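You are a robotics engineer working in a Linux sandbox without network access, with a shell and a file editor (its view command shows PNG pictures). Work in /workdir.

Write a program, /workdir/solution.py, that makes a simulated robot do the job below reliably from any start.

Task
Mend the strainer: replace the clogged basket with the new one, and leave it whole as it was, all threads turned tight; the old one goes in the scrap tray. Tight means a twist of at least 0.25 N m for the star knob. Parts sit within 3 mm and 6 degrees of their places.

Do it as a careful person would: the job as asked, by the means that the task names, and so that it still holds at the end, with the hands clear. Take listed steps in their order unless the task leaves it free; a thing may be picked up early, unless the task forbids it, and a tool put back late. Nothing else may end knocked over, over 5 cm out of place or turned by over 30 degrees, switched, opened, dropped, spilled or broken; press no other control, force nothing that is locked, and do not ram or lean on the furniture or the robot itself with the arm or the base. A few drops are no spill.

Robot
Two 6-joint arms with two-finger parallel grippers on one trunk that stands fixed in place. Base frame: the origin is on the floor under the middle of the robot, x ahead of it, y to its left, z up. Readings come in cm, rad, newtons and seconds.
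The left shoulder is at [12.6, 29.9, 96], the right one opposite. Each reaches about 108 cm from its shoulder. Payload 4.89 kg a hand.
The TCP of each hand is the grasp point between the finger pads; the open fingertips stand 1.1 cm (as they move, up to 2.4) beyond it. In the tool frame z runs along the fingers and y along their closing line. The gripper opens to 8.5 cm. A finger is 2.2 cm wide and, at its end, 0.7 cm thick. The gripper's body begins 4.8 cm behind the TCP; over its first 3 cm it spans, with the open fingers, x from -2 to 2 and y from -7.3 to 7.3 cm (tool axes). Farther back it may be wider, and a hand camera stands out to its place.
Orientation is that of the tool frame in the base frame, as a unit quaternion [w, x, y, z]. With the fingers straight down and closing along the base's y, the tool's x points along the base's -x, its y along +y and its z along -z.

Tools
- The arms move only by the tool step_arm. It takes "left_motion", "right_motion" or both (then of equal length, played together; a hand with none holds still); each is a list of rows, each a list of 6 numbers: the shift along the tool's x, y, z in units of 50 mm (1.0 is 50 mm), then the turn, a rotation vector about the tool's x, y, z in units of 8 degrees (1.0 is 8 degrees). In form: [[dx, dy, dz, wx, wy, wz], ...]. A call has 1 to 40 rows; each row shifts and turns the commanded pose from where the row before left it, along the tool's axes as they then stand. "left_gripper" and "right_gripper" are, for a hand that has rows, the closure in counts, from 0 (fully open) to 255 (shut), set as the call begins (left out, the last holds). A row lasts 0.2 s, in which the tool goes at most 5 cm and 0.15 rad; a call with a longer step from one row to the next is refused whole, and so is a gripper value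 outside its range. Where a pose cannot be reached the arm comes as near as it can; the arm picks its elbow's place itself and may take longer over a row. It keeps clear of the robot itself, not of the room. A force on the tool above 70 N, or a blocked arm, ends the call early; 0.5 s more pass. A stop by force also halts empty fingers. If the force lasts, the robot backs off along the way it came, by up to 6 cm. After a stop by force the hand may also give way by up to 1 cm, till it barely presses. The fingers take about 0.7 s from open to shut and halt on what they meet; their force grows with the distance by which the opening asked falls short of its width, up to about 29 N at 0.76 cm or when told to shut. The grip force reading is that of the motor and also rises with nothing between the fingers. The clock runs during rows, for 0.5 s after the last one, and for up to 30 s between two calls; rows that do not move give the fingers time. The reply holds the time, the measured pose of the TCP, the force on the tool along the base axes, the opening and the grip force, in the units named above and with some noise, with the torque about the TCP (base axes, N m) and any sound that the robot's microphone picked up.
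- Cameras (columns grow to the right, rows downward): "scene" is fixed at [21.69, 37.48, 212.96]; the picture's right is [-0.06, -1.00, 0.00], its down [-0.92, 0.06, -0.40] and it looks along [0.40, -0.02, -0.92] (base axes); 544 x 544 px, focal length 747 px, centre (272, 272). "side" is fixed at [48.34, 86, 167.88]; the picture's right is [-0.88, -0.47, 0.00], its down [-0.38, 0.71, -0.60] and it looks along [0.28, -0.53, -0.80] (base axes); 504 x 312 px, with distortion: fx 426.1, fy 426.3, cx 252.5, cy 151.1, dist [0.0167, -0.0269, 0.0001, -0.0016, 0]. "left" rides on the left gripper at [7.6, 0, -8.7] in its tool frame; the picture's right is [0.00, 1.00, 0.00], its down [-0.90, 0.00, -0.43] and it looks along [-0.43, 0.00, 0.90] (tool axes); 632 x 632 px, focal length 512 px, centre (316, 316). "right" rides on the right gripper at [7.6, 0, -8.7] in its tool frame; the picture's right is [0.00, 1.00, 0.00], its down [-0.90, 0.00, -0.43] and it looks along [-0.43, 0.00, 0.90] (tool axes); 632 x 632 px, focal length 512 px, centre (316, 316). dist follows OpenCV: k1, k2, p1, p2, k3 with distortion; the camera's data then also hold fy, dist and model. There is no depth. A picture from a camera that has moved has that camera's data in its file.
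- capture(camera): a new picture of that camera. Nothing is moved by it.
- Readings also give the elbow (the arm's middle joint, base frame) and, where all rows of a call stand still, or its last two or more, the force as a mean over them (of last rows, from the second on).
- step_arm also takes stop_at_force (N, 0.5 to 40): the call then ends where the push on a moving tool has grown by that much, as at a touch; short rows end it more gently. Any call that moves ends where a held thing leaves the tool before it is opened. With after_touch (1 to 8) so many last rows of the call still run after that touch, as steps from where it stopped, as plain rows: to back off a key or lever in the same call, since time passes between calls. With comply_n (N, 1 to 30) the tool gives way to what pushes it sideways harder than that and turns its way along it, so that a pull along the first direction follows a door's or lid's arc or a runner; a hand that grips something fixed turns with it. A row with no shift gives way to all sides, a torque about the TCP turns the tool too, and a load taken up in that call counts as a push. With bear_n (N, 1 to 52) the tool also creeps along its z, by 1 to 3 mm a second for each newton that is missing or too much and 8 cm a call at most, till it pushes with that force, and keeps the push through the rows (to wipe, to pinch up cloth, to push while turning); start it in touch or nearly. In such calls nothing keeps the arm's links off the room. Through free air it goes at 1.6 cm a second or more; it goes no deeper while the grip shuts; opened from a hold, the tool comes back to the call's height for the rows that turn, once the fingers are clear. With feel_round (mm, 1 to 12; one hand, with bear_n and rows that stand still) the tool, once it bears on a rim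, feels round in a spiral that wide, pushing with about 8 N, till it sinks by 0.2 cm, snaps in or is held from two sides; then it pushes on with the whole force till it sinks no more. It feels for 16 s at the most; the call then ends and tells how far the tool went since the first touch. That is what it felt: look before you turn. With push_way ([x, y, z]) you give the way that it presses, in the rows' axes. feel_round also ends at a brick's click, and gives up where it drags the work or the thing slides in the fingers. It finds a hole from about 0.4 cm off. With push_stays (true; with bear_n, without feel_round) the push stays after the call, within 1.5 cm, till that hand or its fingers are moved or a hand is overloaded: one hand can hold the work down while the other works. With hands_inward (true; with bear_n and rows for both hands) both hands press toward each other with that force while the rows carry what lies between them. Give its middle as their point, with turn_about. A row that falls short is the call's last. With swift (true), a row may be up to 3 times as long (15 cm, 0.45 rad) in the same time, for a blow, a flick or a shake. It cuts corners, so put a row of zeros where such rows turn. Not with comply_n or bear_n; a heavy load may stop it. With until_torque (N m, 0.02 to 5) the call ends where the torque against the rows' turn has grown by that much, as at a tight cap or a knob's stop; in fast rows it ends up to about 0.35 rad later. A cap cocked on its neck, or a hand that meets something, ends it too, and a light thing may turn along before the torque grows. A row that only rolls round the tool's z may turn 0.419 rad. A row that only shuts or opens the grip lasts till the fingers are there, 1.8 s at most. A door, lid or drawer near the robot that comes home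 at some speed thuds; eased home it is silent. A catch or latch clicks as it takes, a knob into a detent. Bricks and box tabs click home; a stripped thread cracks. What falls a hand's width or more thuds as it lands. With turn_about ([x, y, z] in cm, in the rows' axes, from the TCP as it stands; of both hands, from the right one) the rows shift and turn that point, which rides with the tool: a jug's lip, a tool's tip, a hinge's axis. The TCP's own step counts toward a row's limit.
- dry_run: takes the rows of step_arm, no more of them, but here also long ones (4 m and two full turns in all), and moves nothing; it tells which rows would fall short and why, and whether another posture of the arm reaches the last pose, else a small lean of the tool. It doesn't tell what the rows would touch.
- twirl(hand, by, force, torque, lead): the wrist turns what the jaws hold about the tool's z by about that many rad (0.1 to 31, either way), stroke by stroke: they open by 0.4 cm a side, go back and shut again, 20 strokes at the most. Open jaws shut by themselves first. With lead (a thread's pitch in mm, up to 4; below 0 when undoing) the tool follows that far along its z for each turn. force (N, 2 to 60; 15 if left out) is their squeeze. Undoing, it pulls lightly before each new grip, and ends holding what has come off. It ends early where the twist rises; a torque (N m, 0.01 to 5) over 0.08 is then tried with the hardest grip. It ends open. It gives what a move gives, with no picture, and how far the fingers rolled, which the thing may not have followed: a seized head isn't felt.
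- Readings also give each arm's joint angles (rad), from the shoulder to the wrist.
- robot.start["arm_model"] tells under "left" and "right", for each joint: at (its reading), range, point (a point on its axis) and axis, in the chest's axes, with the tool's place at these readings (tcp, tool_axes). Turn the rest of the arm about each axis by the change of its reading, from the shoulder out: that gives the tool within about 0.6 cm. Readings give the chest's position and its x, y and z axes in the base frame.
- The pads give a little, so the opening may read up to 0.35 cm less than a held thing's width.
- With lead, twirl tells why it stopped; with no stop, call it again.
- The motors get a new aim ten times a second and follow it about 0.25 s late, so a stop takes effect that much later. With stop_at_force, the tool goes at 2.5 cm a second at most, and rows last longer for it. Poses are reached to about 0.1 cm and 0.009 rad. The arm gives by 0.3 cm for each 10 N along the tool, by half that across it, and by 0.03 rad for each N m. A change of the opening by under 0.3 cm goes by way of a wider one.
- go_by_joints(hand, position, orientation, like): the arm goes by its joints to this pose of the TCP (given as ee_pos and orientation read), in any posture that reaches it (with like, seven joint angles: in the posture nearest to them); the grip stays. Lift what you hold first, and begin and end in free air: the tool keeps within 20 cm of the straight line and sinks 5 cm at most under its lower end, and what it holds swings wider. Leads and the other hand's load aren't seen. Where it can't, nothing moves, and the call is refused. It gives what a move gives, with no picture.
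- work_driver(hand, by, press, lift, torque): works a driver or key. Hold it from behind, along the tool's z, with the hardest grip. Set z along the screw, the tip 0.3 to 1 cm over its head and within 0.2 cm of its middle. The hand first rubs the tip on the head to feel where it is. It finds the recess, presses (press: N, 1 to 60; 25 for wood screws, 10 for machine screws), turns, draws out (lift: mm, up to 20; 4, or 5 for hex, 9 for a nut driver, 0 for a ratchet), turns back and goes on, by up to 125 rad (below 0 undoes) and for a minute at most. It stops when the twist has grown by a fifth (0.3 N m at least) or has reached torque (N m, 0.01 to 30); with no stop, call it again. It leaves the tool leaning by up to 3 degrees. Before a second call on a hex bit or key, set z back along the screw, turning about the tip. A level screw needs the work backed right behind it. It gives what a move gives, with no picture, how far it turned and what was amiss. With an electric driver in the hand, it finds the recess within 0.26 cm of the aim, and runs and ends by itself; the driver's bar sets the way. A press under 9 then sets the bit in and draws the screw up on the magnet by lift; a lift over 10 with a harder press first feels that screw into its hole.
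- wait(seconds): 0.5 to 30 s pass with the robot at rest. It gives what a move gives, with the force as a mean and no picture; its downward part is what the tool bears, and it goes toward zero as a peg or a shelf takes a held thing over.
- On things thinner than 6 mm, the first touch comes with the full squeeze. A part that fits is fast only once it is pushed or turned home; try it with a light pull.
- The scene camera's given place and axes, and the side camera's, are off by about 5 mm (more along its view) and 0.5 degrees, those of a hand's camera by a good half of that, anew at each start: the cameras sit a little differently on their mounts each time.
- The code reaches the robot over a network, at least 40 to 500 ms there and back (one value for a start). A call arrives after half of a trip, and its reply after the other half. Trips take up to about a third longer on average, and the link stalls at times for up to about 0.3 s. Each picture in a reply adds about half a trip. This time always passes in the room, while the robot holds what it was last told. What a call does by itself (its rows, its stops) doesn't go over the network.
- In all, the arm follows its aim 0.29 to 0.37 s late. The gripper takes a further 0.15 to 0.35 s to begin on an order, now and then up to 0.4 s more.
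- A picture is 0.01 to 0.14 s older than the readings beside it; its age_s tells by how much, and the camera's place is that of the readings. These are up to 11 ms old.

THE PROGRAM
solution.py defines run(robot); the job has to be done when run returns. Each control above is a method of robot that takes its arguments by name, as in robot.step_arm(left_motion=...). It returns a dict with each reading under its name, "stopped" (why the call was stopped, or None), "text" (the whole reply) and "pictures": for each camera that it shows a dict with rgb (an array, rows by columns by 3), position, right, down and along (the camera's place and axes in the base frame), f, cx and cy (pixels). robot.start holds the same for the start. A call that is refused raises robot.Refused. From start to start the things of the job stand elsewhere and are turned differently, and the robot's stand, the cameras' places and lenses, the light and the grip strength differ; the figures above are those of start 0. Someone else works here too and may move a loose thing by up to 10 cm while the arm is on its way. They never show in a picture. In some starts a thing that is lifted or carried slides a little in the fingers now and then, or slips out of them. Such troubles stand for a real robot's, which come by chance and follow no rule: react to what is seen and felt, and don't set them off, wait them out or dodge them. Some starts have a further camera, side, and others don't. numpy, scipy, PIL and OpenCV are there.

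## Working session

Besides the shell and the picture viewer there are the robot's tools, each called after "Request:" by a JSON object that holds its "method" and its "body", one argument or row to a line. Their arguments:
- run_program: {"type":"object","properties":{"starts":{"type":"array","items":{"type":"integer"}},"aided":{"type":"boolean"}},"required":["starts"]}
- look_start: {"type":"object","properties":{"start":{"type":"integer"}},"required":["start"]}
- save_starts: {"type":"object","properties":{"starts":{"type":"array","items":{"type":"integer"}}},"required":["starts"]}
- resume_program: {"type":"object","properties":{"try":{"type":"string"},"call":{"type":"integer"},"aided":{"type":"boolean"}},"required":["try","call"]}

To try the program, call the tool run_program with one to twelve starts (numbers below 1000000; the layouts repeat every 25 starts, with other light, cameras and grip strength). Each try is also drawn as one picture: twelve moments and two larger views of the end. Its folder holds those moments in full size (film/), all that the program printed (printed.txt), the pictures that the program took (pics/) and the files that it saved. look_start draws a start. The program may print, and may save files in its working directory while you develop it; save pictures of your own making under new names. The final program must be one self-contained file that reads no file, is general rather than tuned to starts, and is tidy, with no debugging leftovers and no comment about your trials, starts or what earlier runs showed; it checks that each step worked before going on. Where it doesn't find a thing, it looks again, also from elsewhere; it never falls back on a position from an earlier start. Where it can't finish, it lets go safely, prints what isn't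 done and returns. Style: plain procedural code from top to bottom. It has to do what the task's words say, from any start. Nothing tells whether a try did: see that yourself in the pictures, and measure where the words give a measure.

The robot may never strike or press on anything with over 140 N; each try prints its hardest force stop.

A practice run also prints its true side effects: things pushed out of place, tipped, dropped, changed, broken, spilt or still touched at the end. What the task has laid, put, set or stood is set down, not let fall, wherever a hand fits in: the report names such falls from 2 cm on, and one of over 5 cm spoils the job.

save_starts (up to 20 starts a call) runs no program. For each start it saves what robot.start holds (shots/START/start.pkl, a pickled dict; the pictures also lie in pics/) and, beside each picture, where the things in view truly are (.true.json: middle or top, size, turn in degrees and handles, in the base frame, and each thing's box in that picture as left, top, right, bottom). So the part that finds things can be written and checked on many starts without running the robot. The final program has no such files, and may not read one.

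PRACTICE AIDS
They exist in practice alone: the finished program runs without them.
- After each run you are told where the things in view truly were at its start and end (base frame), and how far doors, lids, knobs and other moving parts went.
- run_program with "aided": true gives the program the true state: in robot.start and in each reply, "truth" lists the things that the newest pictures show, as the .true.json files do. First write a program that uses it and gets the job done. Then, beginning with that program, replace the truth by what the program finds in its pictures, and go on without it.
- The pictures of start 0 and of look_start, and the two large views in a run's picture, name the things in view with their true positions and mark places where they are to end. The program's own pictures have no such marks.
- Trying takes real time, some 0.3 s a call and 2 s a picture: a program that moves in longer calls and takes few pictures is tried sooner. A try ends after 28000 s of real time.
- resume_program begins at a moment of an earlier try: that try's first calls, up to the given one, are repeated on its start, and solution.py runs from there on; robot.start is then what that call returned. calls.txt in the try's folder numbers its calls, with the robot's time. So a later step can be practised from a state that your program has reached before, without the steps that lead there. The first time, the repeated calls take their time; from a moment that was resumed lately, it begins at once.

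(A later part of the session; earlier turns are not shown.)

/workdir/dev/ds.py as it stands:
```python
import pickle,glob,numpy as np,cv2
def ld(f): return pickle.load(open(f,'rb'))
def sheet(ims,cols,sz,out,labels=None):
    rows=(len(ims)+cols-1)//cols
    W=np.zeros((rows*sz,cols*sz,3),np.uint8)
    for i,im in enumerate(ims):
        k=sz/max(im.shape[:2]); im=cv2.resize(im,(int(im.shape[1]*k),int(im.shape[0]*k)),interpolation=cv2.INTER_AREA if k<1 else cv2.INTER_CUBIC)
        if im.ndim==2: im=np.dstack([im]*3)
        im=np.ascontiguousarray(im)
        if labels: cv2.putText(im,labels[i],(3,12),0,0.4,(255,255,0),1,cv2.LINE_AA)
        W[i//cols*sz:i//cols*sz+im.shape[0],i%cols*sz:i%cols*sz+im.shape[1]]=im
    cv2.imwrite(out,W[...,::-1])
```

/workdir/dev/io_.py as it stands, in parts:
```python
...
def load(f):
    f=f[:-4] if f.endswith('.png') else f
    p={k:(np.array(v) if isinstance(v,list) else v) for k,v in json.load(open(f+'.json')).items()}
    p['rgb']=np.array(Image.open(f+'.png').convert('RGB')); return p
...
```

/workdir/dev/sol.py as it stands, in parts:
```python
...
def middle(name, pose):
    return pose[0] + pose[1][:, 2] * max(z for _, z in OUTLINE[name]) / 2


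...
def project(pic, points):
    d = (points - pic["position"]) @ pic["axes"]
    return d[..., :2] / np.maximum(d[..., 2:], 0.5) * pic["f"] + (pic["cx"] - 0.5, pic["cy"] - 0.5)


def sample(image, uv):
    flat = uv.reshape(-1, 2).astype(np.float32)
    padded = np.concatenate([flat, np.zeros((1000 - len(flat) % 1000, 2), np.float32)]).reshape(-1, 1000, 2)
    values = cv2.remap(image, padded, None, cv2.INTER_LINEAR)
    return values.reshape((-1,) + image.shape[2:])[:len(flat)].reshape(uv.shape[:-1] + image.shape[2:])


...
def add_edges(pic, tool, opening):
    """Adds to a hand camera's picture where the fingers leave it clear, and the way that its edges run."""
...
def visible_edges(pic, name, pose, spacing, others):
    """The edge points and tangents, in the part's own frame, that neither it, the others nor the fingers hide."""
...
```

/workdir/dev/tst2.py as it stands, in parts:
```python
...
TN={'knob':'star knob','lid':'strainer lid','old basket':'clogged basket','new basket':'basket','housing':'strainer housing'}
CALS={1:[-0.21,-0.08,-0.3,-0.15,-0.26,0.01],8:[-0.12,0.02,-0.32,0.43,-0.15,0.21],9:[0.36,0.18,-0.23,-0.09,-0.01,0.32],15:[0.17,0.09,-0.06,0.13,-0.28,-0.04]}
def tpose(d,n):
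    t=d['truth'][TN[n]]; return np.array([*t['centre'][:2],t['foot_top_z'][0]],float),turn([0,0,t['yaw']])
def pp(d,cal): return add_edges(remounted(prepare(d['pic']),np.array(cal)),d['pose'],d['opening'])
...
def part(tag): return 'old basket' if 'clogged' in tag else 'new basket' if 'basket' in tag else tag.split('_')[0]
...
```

View /workdir/runs/010_start1/film.png

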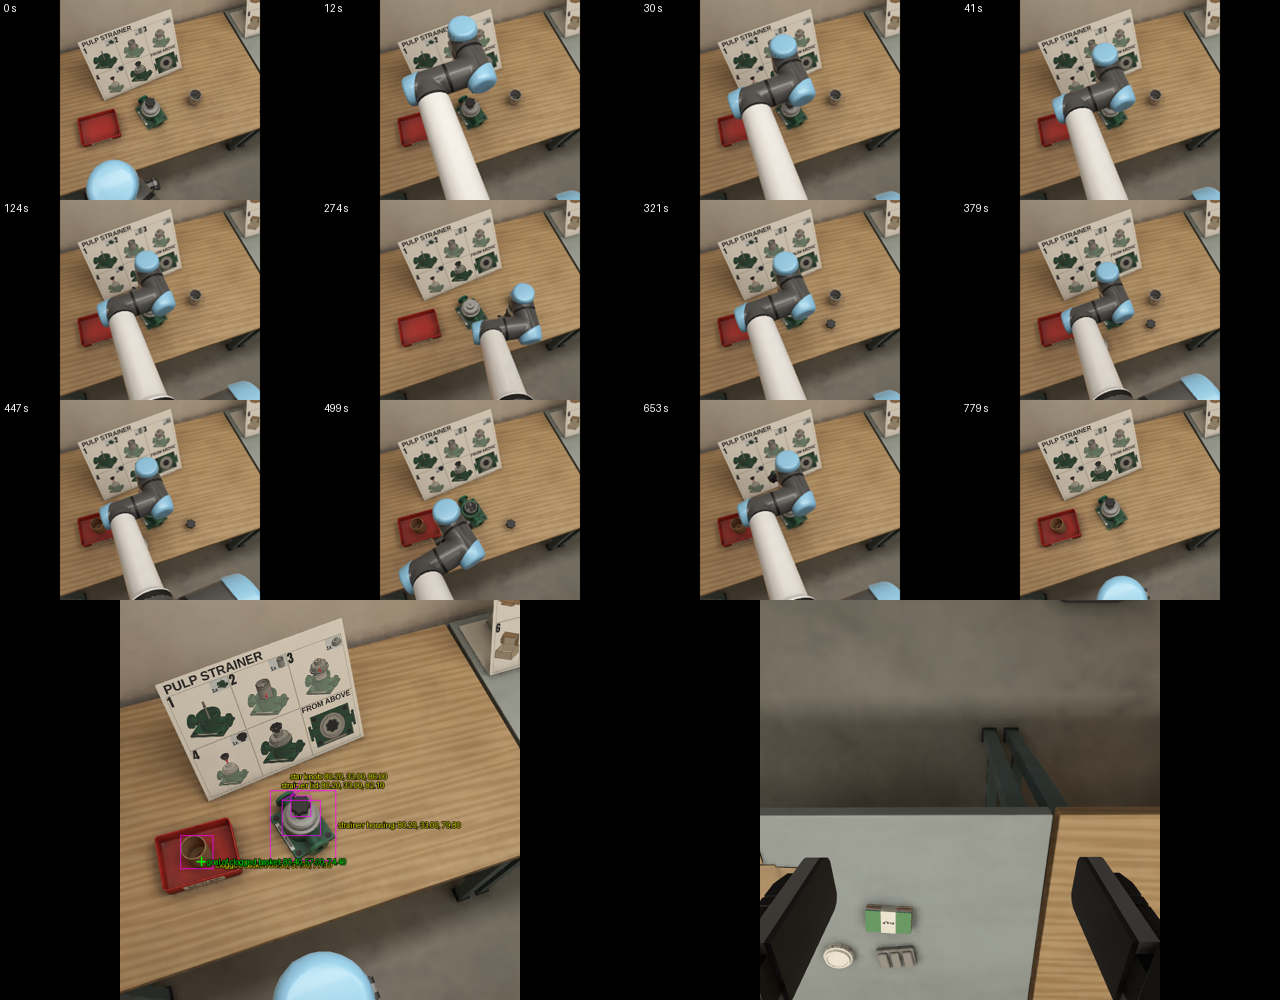

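View /workdir/runs/010_start8/film.png

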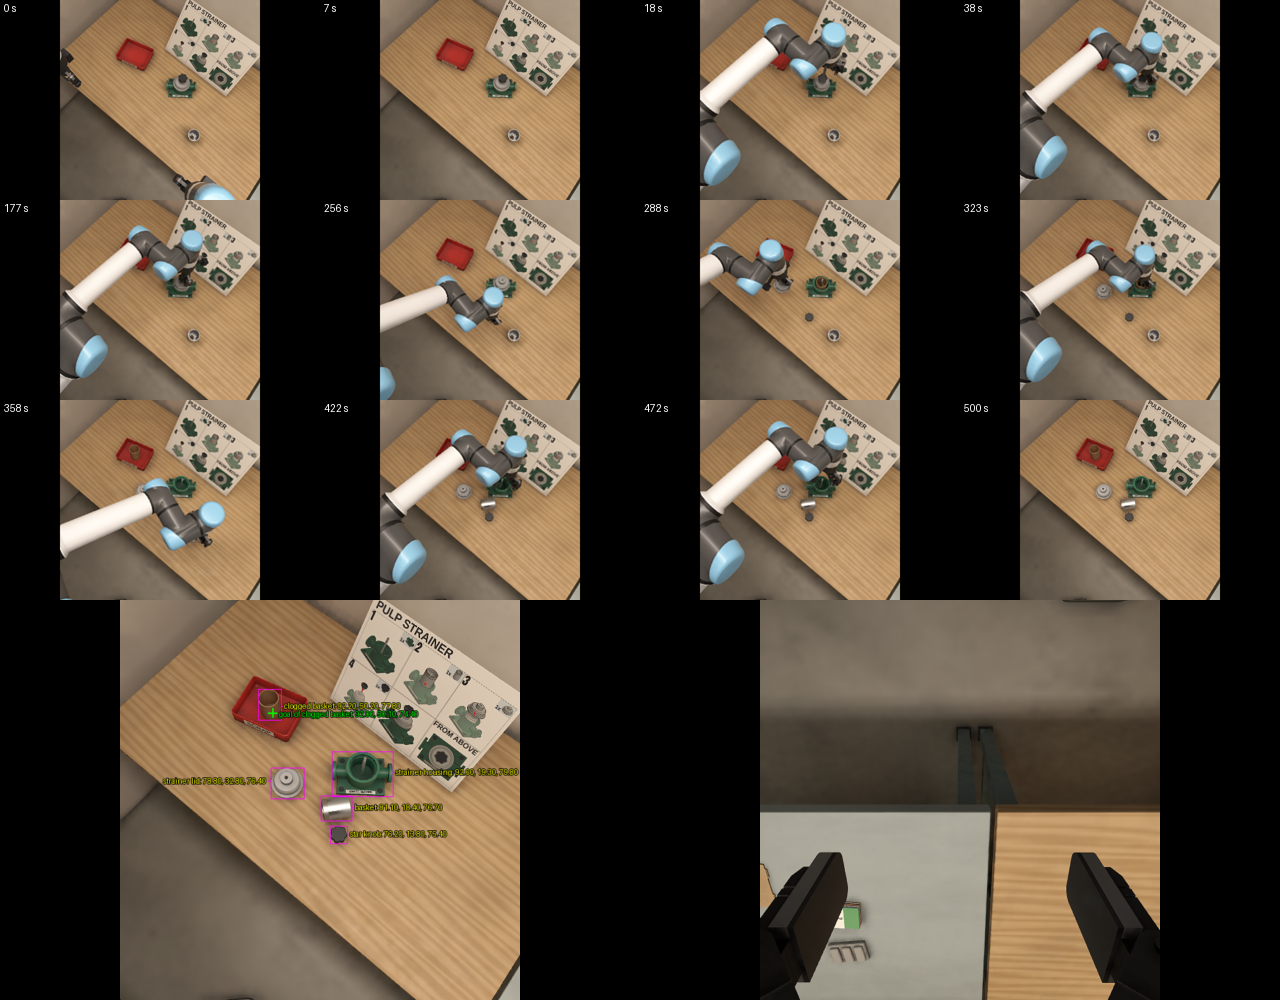

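```bash
cd /workdir/runs; grep -n "" 010_start1/calls.txt | sed -n '40,62p' | cut -c1-200; echo; grep -n "" 010_start8/calls.txt | sed -n '78,100p' | cut -c1-200; ls 010_start8 | head -50; cat ../dev/tst2.py
```

```text
40:40 295.4 s step_arm
41:41 295.9 s capture
42:42 298.0 s step_arm
43:43 299.9 s step_arm
44:44 304.6 s step_arm
45:45 307.3 s wait
46:46 309.7 s step_arm
47:47 312.4 s step_arm
48:48 314.2 s step_arm
49:49 314.8 s capture
50:50 317.6 s step_arm
51:51 318.1 s capture
52:52 320.9 s step_arm
53:53 321.5 s capture
54:54 325.4 s step_arm
55:55 326.1 s capture
56:56 328.2 s step_arm
57:57 330.8 s step_arm
58:58 335.2 s step_arm
59:59 339.5 s step_arm
60:60 339.9 s capture
61:61 342.8 s step_arm
62:62 346.0 s step_arm

78:78 365.1 s step_arm
79:79 365.5 s capture
80:80 367.3 s step_arm
81:81 368.9 s step_arm
82:82 370.4 s step_arm
83:83 372.6 s step_arm
84:84 376.3 s step_arm
85:85 380.2 s step_arm
86:86 382.6 s wait
87:87 384.6 s step_arm
88:88 387.1 s step_arm
89:89 388.8 s step_arm
90:90 389.1 s capture
91:91 393.7 s step_arm
92:92 394.1 s capture
93:93 396.0 s step_arm
94:94 396.4 s capture
95:95 399.1 s wait
96:96 400.2 s step_arm
97:97 402.8 s step_arm
98:98 404.6 s step_arm
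99:99 405.0 s capture
100:100 407.7 s wait
calls.txt
film
film.png
pics
printed.txt
solution.py
t001.pkl
t002.pkl
t003.pkl
t004.pkl
t005.pkl
t006.pkl
t007.pkl
t008.pkl
t009.pkl
t010.pkl
t011.pkl
t012.pkl
t013.pkl
t014.pkl
t015.pkl
t016.pkl
t017.pkl
t018.pkl
t019.pkl
t020.pkl
t021.pkl
t022.pkl
t023.pkl
t024.pkl
t025.pkl
t026.pkl
t027.pkl
t028.pkl
t029.pkl
t030.pkl
t031.pkl
trace.txt
from ds import *
from sol import *
import time,sys
TN={'knob':'star knob','lid':'strainer lid','old basket':'clogged basket','new basket':'basket','housing':'strainer housing'}
CALS={1:[-0.21,-0.08,-0.3,-0.15,-0.26,0.01],8:[-0.12,0.02,-0.32,0.43,-0.15,0.21],9:[0.36,0.18,-0.23,-0.09,-0.01,0.32],15:[0.17,0.09,-0.06,0.13,-0.28,-0.04]}
def tpose(d,n):
    t=d['truth'][TN[n]]; return np.array([*t['centre'][:2],t['foot_top_z'][0]],float),turn([0,0,t['yaw']])
def pp(d,cal): return add_edges(remounted(prepare(d['pic']),np.array(cal)),d['pose'],d['opening'])
def draw(pic,n,pose,others={},k=2,crop=True):
    im=cv2.resize(pic['rgb'],None,fx=k,fy=k,interpolation=cv2.INTER_CUBIC)
    im=np.ascontiguousarray((255*(im/255.)**0.7).astype(np.uint8))
    pts,tn=visible_edges(pic,n,pose,0.2,others); U=project(pic,pose[0]+pts@pose[1].T)
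    for u in U: cv2.circle(im,tuple(np.int32(((u+.5)*k-.5)*16)),20,(255,0,255),-1,cv2.LINE_AA,4)
    if crop and len(U):
        c=(U.min(0)+U.max(0))/2; h=(U.max(0)-U.min(0)).max()/2+12
        a=np.int32(np.maximum(c-h,0)*k); b=np.int32((c+h)*k); im=im[a[1]:b[1],a[0]:b[0]]
    return im
def part(tag): return 'old basket' if 'clogged' in tag else 'new basket' if 'basket' in tag else tag.split('_')[0]
if __name__=='__main__':
  rng=np.random.default_rng(0)
  for run in (1,8,9,15):
    for f in sorted(glob.glob(f'../runs/009_start{run}/*.pkl')):
        d=ld(f); tag=d['tag']
        if tag in('survey','calib') or 'lost' in tag: continue
        n=part(tag); pic=pp(d,CALS[run]); T={m:tpose(d,m) for m in TN if TN[m] in d['truth']}; t=time.time()
        g=(T[n][0]+[*rng.uniform(-.7,.7,2),0],turn([0,0,rng.uniform(0,90)]))
        if tag.endswith(('held','down','off')):
            grip=compose(inverse(d['pose']),(T[n][0]+[0,0,.3],g[1])); grip[0][0]+=.3
            q,pose=fit_held(pic,n,d['pose'],grip,T)
        else: q,pose=fit_near(pic,n,g,T)
        t=time.time()-t
        # false level
        a=rng.uniform(0,6.28); qf=fit_near(pic,n,(T[n][0]+[6*np.cos(a),6*np.sin(a),0],g[1]),{m:T[m] for m in T if m!=n})[0]
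        print(run,tag.ljust(26),'q %.2f false %.2f'%(q,qf),(middle(n,pose)-d['truth'][TN[n]]['centre']).round(2),'lean %.1f'%lean(pose),d['truth'][TN[n]]['tilt'],'%.1fs'%t)
```

```bash
cd /workdir/dev; cat > tv.py <<'EOF'
from ds import *
from sol import *
import sys
def tl(run,n):
    d=ld(glob.glob(f'../runs/{run}/t%03d.pkl'%n)[0]); p=dict(d['pic']); p['rgb']=cv2.imdecode(p.pop('png'),1)
    d['pic']=add_edges(p,d['tool'],d['opening']); return d
def draw(pic,items,others={},k=2,crop=False):
    im=cv2.resize(pic['rgb'],None,fx=k,fy=k,interpolation=cv2.INTER_CUBIC)
    im=np.ascontiguousarray((255*(im/255.)**0.7).astype(np.uint8)); U=[]
    for (n,pose),col in zip(items,[(255,0,255),(0,255,255),(255,255,0),(0,255,0)]*3):
        pts,tn=visible_edges(pic,n,pose,0.2,others); V=project(pic,pose[0]+pts@pose[1].T); U+=list(V)
        for u in V: cv2.circle(im,tuple(np.int32(((u+.5)*k-.5)*16)),22,col,-1,cv2.LINE_AA,4)
    if crop and len(U):
        U=np.array(U); c=(U.min(0)+U.max(0))/2; h=(U.max(0)-U.min(0)).max()/2+40
        a=np.int32(np.maximum(c-h,0)*k); b=np.int32((c+h)*k); im=im[a[1]:b[1],a[0]:b[0]]
    return im
if __name__=='__main__':
    ims=[];labs=[];crop='-c' in sys.argv; run=None
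    for a in sys.argv[1:]:
        if a=='-c': continue
        if 'start' in a: run=a; continue
        d=tl(run,int(a)); ims.append(draw(d['pic'],[d['show']] if d['show'] else [],d['poses'],crop=crop)); labs.append(run+' #'+a+' '+d['text'][:50])
    c=min(len(ims),3 if len(ims)!=4 else 2); sheet(ims,c,1500//max(c,2),'/tmp/v/a.png',labs)
EOF
python tv.py 010_start8 19 20 21 010_start1 9 10 29
```

```text
(no output)
```

View /tmp/v/a.png

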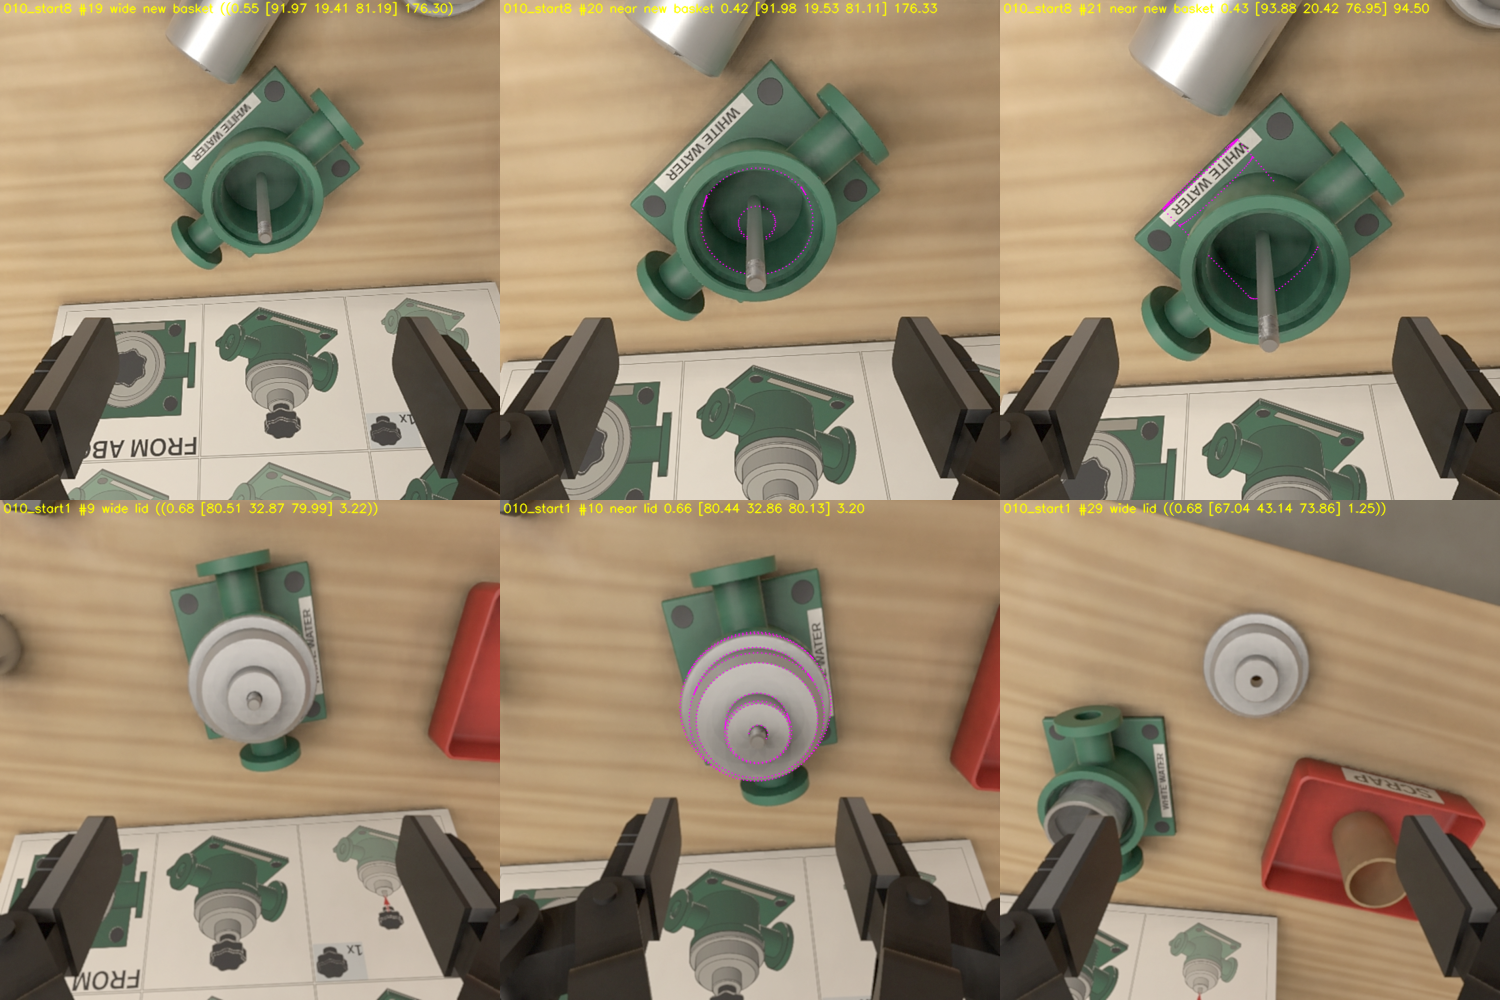

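```bash
cd /workdir/dev; cat > col.py <<'EOF'
from tv import *
import tst2
def rel(pic):
    rgb = cv2.GaussianBlur(pic["rgb"].astype(np.float32), (0, 0), 0.8) + 4
    red, yellow, light = np.log(rgb[..., 0] / rgb[..., 1]), np.log(rgb[..., 1] / rgb[..., 2]), np.log(rgb.mean(2))
    wood = (red > 0.1) & (red < 0.4) & (yellow > 0.24) & (yellow < 0.55) & (light > 4)
    for _ in range(4):
        wood = (abs(red - np.median(red[wood])) < 0.05) & (abs(yellow - np.median(yellow[wood])) < 0.06) & (light > 4)
    return np.dstack([c - np.median(c[wood]) for c in (red, yellow, light)]),[np.median(c[wood]) for c in (red,yellow,light)],wood.mean()
def rep(lab,pic,n,pose,others):
    R,m,w=rel(pic); pts,_=visible_edges(pic,n,pose,0.35,others); c=middle(n,pose); P=c+0.75*(pose[0]+pts@pose[1].T-c)
    v=sample(np.float32(R),project(pic,P)); q=np.percentile(v,[10,50,90],axis=0).T
    print(lab.ljust(32),'wood',np.round(m,2),'%.2f'%w,'red',q[0].round(2),'yel',q[1].round(2),'light',q[2].round(2))
for run,ns in (('010_start1',(1,4,5,6,13,14,15,17,18,19,20,23,24,25)),('010_start8',(1,5,6,10,11,14,15,16,20))):
    for i in ns:
        d=tl(run,i); rep(run[4:]+d['text'][:16],d['pic'],*d['show'],d['poses'])
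for run in (9,15):
    for f in sorted(glob.glob(f'../runs/009_start{run}/*.pkl'))[::3]:
        d=ld(f); tag=d['tag']
        if tag in('survey','calib') or 'lost' in tag: continue
        n=tst2.part(tag); pic=tst2.pp(d,tst2.CALS[run]); T={m:tst2.tpose(d,m) for m in tst2.TN if tst2.TN[m] in d['truth']}
        rep(str(run)+tag,pic,n,T[n],T)
EOF
python col.py
```

```text
start1near knob 0.66 [           wood [0.24 0.36 4.73] 0.51 red [-0.19 -0.18 -0.16] yel [-0.32 -0.31 -0.29] light [-1.1  -0.91 -0.77]
start1held knob 0.67 [           wood [0.23 0.36 4.73] 0.70 red [-0.17 -0.14 -0.05] yel [-0.3  -0.27 -0.17] light [-1.62 -1.41 -1.16]
start1near knob 0.74 [           wood [0.23 0.36 4.75] 0.80 red [-0.18 -0.17 -0.16] yel [-0.31 -0.3  -0.29] light [-1.07 -0.9  -0.71]
start1near lid 0.63 [8           wood [0.24 0.37 4.69] 0.52 red [-0.2  -0.19 -0.16] yel [-0.31 -0.3  -0.27] light [-0.21  0.09  0.29]
start1held lid 0.68 [6           wood [0.24 0.36 4.79] 0.47 red [-0.19 -0.18 -0.15] yel [-0.3  -0.28 -0.24] light [-0.51 -0.24  0.04]
start1near lid 0.61 [6           wood [0.24 0.36 4.65] 0.58 red [-0.2  -0.18 -0.15] yel [-0.31 -0.28 -0.26] light [-0.25 -0.02  0.22]
start1near old basket            wood [0.24 0.36 4.71] 0.53 red [-0.15  0.05  0.18] yel [-0.05  0.11  0.24] light [-2.08 -1.2  -0.2 ]
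start1near old basket            wood [0.24 0.36 4.77] 0.51 red [0.02 0.05 0.14] yel [0.04 0.1  0.23] light [-1.72 -0.97 -0.22]
start1held old basket            wood [0.26 0.38 4.66] 0.47 red [0.02 0.07 0.2 ] yel [0.04 0.1  0.26] light [-2.03 -0.7  -0.21]
start1near old basket            wood [0.26 0.38 4.62] 0.55 red [0.04 0.19 0.88] yel [0.01 0.09 0.3 ] light [-1.58 -0.9  -0.28]
start1near new basket            wood [0.23 0.36 4.76] 0.79 red [-0.19 -0.17 -0.01] yel [-0.3  -0.27 -0.04] light [-1.43 -0.76 -0.33]
start1held new basket            wood [0.24 0.36 4.74] 0.47 red [-0.18 -0.15 -0.03] yel [-0.28 -0.24 -0.06] light [-1.44 -0.52 -0.22]
start1held new basket            wood [0.24 0.36 4.75] 0.49 red [-0.24 -0.18 -0.15] yel [-0.29 -0.27 -0.16] light [-1.41 -0.64 -0.26]
start1near new basket            wood [0.24 0.36 4.75] 0.52 red [-0.31 -0.18 -0.15] yel [-0.3  -0.27 -0.18] light [-1.9  -0.88 -0.04]
start8near knob 0.74 [           wood [0.22 0.36 4.82] 0.46 red [-0.19 -0.17 -0.15] yel [-0.32 -0.31 -0.29] light [-1.11 -0.95 -0.83]
start8near knob 0.80 [           wood [0.22 0.35 4.87] 0.79 red [-0.18 -0.17 -0.15] yel [-0.31 -0.3  -0.28] light [-1.03 -0.84 -0.7 ]
start8near lid 0.75 [9           wood [0.22 0.36 4.88] 0.47 red [-0.19 -0.17 -0.14] yel [-0.3  -0.29 -0.24] light [-0.29 -0.    0.16]
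start8near lid 0.66 [7           wood [0.22 0.36 4.91] 0.72 red [-0.19 -0.18 -0.13] yel [-0.31 -0.29 -0.24] light [-0.3   0.03  0.32]
start8near old basket            wood [0.22 0.36 4.81] 0.49 red [-0.    0.05  0.11] yel [0.02 0.1  0.2 ] light [-1.6 -1.1 -0.2]
start8held old basket            wood [0.25 0.37 4.73] 0.42 red [0.02 0.08 0.22] yel [0.04 0.14 0.33] light [-1.56 -0.65 -0.12]
start8near old basket            wood [0.25 0.37 4.77] 0.55 red [0.05 0.18 0.65] yel [0.01 0.07 0.39] light [-1.38 -0.75 -0.26]
start8near new basket            wood [0.21 0.35 4.93] 0.82 red [-0.18 -0.16  0.  ] yel [-0.3  -0.26 -0.04] light [-1.39 -0.82 -0.27]
start8near new basket            wood [0.22 0.36 4.85] 0.49 red [-0.97 -0.63 -0.54] yel [-0.14 -0.1   0.04] light [-2.06 -1.28 -0.94]
9knob_around                     wood [0.21 0.33 4.91] 0.51 red [-0.16 -0.14 -0.1 ] yel [-0.31 -0.28 -0.26] light [-1.42 -1.35 -1.23]
9knob_down                       wood [0.24 0.34 4.74] 0.66 red [-0.18 -0.16 -0.11] yel [-0.31 -0.28 -0.25] light [-1.38 -1.23 -1.13]
9lid_near                        wood [0.21 0.33 5.05] 0.51 red [-0.17 -0.16 -0.14] yel [-0.28 -0.27 -0.25] light [-0.23 -0.09  0.03]
9lid_down                        wood [0.21 0.32 5.  ] 0.63 red [-0.17 -0.15 -0.12] yel [-0.27 -0.24 -0.22] light [-0.38 -0.18  0.08]
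9clogged_basket_near             wood [0.22 0.35 4.92] 0.50 red [0.03 0.05 0.1 ] yel [0.02 0.06 0.17] light [-1.55 -0.94 -0.51]
9clogged_basket_tray_down        wood [0.24 0.36 4.97] 0.23 red [0.07 0.18 0.5 ] yel [0.   0.05 0.13] light [-1.13 -0.77 -0.61]
9basket_near                     wood [0.21 0.33 4.94] 0.70 red [-0.17 -0.15 -0.  ] yel [-0.28 -0.27 -0.05] light [-1.22 -0.63 -0.35]
9basket_down                     wood [0.21 0.34 4.85] 0.45 red [-0.21 -0.17 -0.14] yel [-0.29 -0.27 -0.24] light [-1.51 -0.82 -0.38]
9lid_near                        wood [0.21 0.33 4.89] 0.60 red [-0.18 -0.17 -0.14] yel [-0.28 -0.27 -0.25] light [-0.07  0.35  0.53]
9lid_around                      wood [0.21 0.32 4.9 ] 0.62 red [-0.17 -0.15 -0.12] yel [-0.27 -0.25 -0.23] light [-0.33 -0.18 -0.04]
9lid_after                       wood [0.21 0.34 4.92] 0.52 red [-0.17 -0.17 -0.15] yel [-0.28 -0.28 -0.26] light [-0.14 -0.05  0.12]
9knob_around                     wood [0.24 0.34 4.68] 0.70 red [-0.18 -0.16 -0.13] yel [-0.32 -0.29 -0.27] light [-1.2  -1.14 -1.07]
9knob_end                        wood [0.21 0.33 5.02] 0.55 red [-0.16 -0.15 -0.14] yel [-0.3  -0.29 -0.28] light [-1.17 -1.1  -0.96]
15knob_around                    wood [0.26 0.38 4.69] 0.54 red [-0.17 -0.15 -0.1 ] yel [-0.31 -0.27 -0.23] light [-1.51 -1.42 -1.08]
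15knob_down                      wood [0.27 0.38 4.59] 0.74 red [-0.18 -0.15 -0.06] yel [-0.3  -0.26 -0.14] light [-1.55 -1.37 -1.13]
15lid_near                       wood [0.26 0.38 4.68] 0.56 red [-0.2  -0.18 -0.14] yel [-0.31 -0.29 -0.25] light [-0.36 -0.02  0.28]
15lid_down                       wood [0.28 0.39 4.6 ] 0.53 red [-0.21 -0.19 -0.12] yel [-0.3  -0.28 -0.24] light [-0.31 -0.08  0.14]
15clogged_basket_near            wood [0.26 0.38 4.68] 0.59 red [0.03 0.09 0.25] yel [-0.    0.13  0.24] light [-2.42 -1.29 -0.2 ]
15clogged_basket_tray_down       wood [0.29 0.4  4.61] 0.25 red [0.01 0.25 0.71] yel [0.02 0.12 0.32] light [-1.52 -0.77 -0.14]
15basket_near                    wood [0.26 0.39 4.69] 0.40 red [-0.17 -0.13  0.  ] yel [-0.29 -0.23 -0.01] light [-0.98 -0.42 -0.13]
15basket_down                    wood [0.26 0.39 4.6 ] 0.11 red [-0.2  -0.16 -0.05] yel [-0.33 -0.27 -0.1 ] light [-0.84 -0.57 -0.14]
15lid_near                       wood [0.28 0.39 4.56] 0.55 red [-0.21 -0.19 -0.14] yel [-0.31 -0.29 -0.25] light [-0.2   0.07  0.25]
15lid_down                       wood [0.26 0.38 4.64] 0.50 red [-0.2  -0.17 -0.15] yel [-0.31 -0.29 -0.25] light [-0.47 -0.17  0.11]
15knob_near                      wood [0.26 0.38 4.67] 0.79 red [-0.18 -0.16 -0.12] yel [-0.31 -0.29 -0.27] light [-1.18 -1.08 -0.96]
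15knob_down                      wood [0.26 0.38 4.62] 0.51 red [-0.17 -0.13 -0.08] yel [-0.31 -0.25 -0.18] light [-1.66 -1.46 -1.11]
```

```bash
cd /workdir/dev; python - <<'EOF'
from ds import *
import json
for k in range(25):
    f=f'../shots/{k}/start.pkl'
    T={t['name']:t for t in (lambda t:t if isinstance(t,list) else t['things'])(json.load(open(glob.glob(f[:-9]+'pics/*scene*.true.json')[0])))}
    P=[T['strainer housing']['centre'],T['basket']['centre'],T['scrap']['top']]
    print(k,' | '.join('(%.0f,%.0f) L%.0f R%.0f'%(p[0],p[1],np.hypot(p[0]-6,p[1]-42),np.hypot(p[0]-6,p[1]+42)) for p in P), [n for n in T if n not in('strainer housing','basket','scrap','strainer lid','star knob')])
EOF
```

```text
0 (75,34) L70 R103 | (75,10) L76 R86 | (85,58) L80 R128 []
1 (80,33) L75 R106 | (80,12) L80 R92 | (80,57) L76 R124 []
2 (84,28) L80 R105 | (91,-1) L95 R94 | (88,52) L82 R125 []
3 (80,28) L76 R102 | (82,7) L84 R90 | (76,54) L71 R119 []
4 (80,21) L77 R98 | (86,-7) L94 R88 | (97,50) L91 R129 []
5 (87,26) L82 R106 | (71,5) L75 R81 | (73,50) L68 R114 ['scrap tray']
6 (90,32) L84 R112 | (83,-4) L90 R86 | (91,52) L86 R127 []
7 (85,17) L83 R98 | (85,-11) L95 R85 | (88,39) L82 R115 ['scrap tray']
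8 (93,19) L90 R106 | (76,-1) L82 R81 | (92,50) L86 R126 []
9 (80,-31) L104 R75 | (63,-36) L97 R58 | (94,-14) L105 R93 ['leaflet']
10 (89,23) L85 R105 | (84,5) L87 R91 | (74,52) L69 R116 ['scrap tray']
11 (90,21) L87 R105 | (80,1) L85 R86 | (78,44) L72 R113 []
12 (85,-22) L102 R81 | (69,-28) L94 R65 | (98,-5) L104 R99 []
13 (87,24) L83 R105 | (78,-1) L83 R83 | (83,45) L77 R116 []
14 (82,32) L77 R106 | (77,5) L80 R85 | (77,62) L74 R126 ['scrap tray']
15 (78,25) L74 R99 | (98,-2) L101 R100 | (80,50) L75 R119 []
16 (81,25) L77 R101 | (83,-10) L93 R84 | (78,47) L72 R115 ['scrap tray']
17 (92,31) L86 R113 | (76,5) L79 R85 | (89,55) L84 R128 []
18 (92,29) L87 R112 | (85,8) L87 R94 | (81,52) L75 R120 []
19 (85,25) L81 R104 | (84,3) L87 R90 | (88,51) L82 R123 []
20 (90,24) L86 R106 | (90,-4) L96 R92 | (87,54) L82 R126 []
21 (87,32) L82 R110 | (80,-0) L86 R85 | (76,56) L72 R120 ['scrap tray']
22 (88,31) L83 R110 | (74,8) L75 R84 | (80,52) L75 R119 []
23 (90,23) L87 R106 | (71,15) L71 R87 | (75,48) L70 R113 ['scrap tray']
24 (86,14) L85 R97 | (96,-8) L103 R96 | (76,40) L70 R108 ['scrap tray']
```

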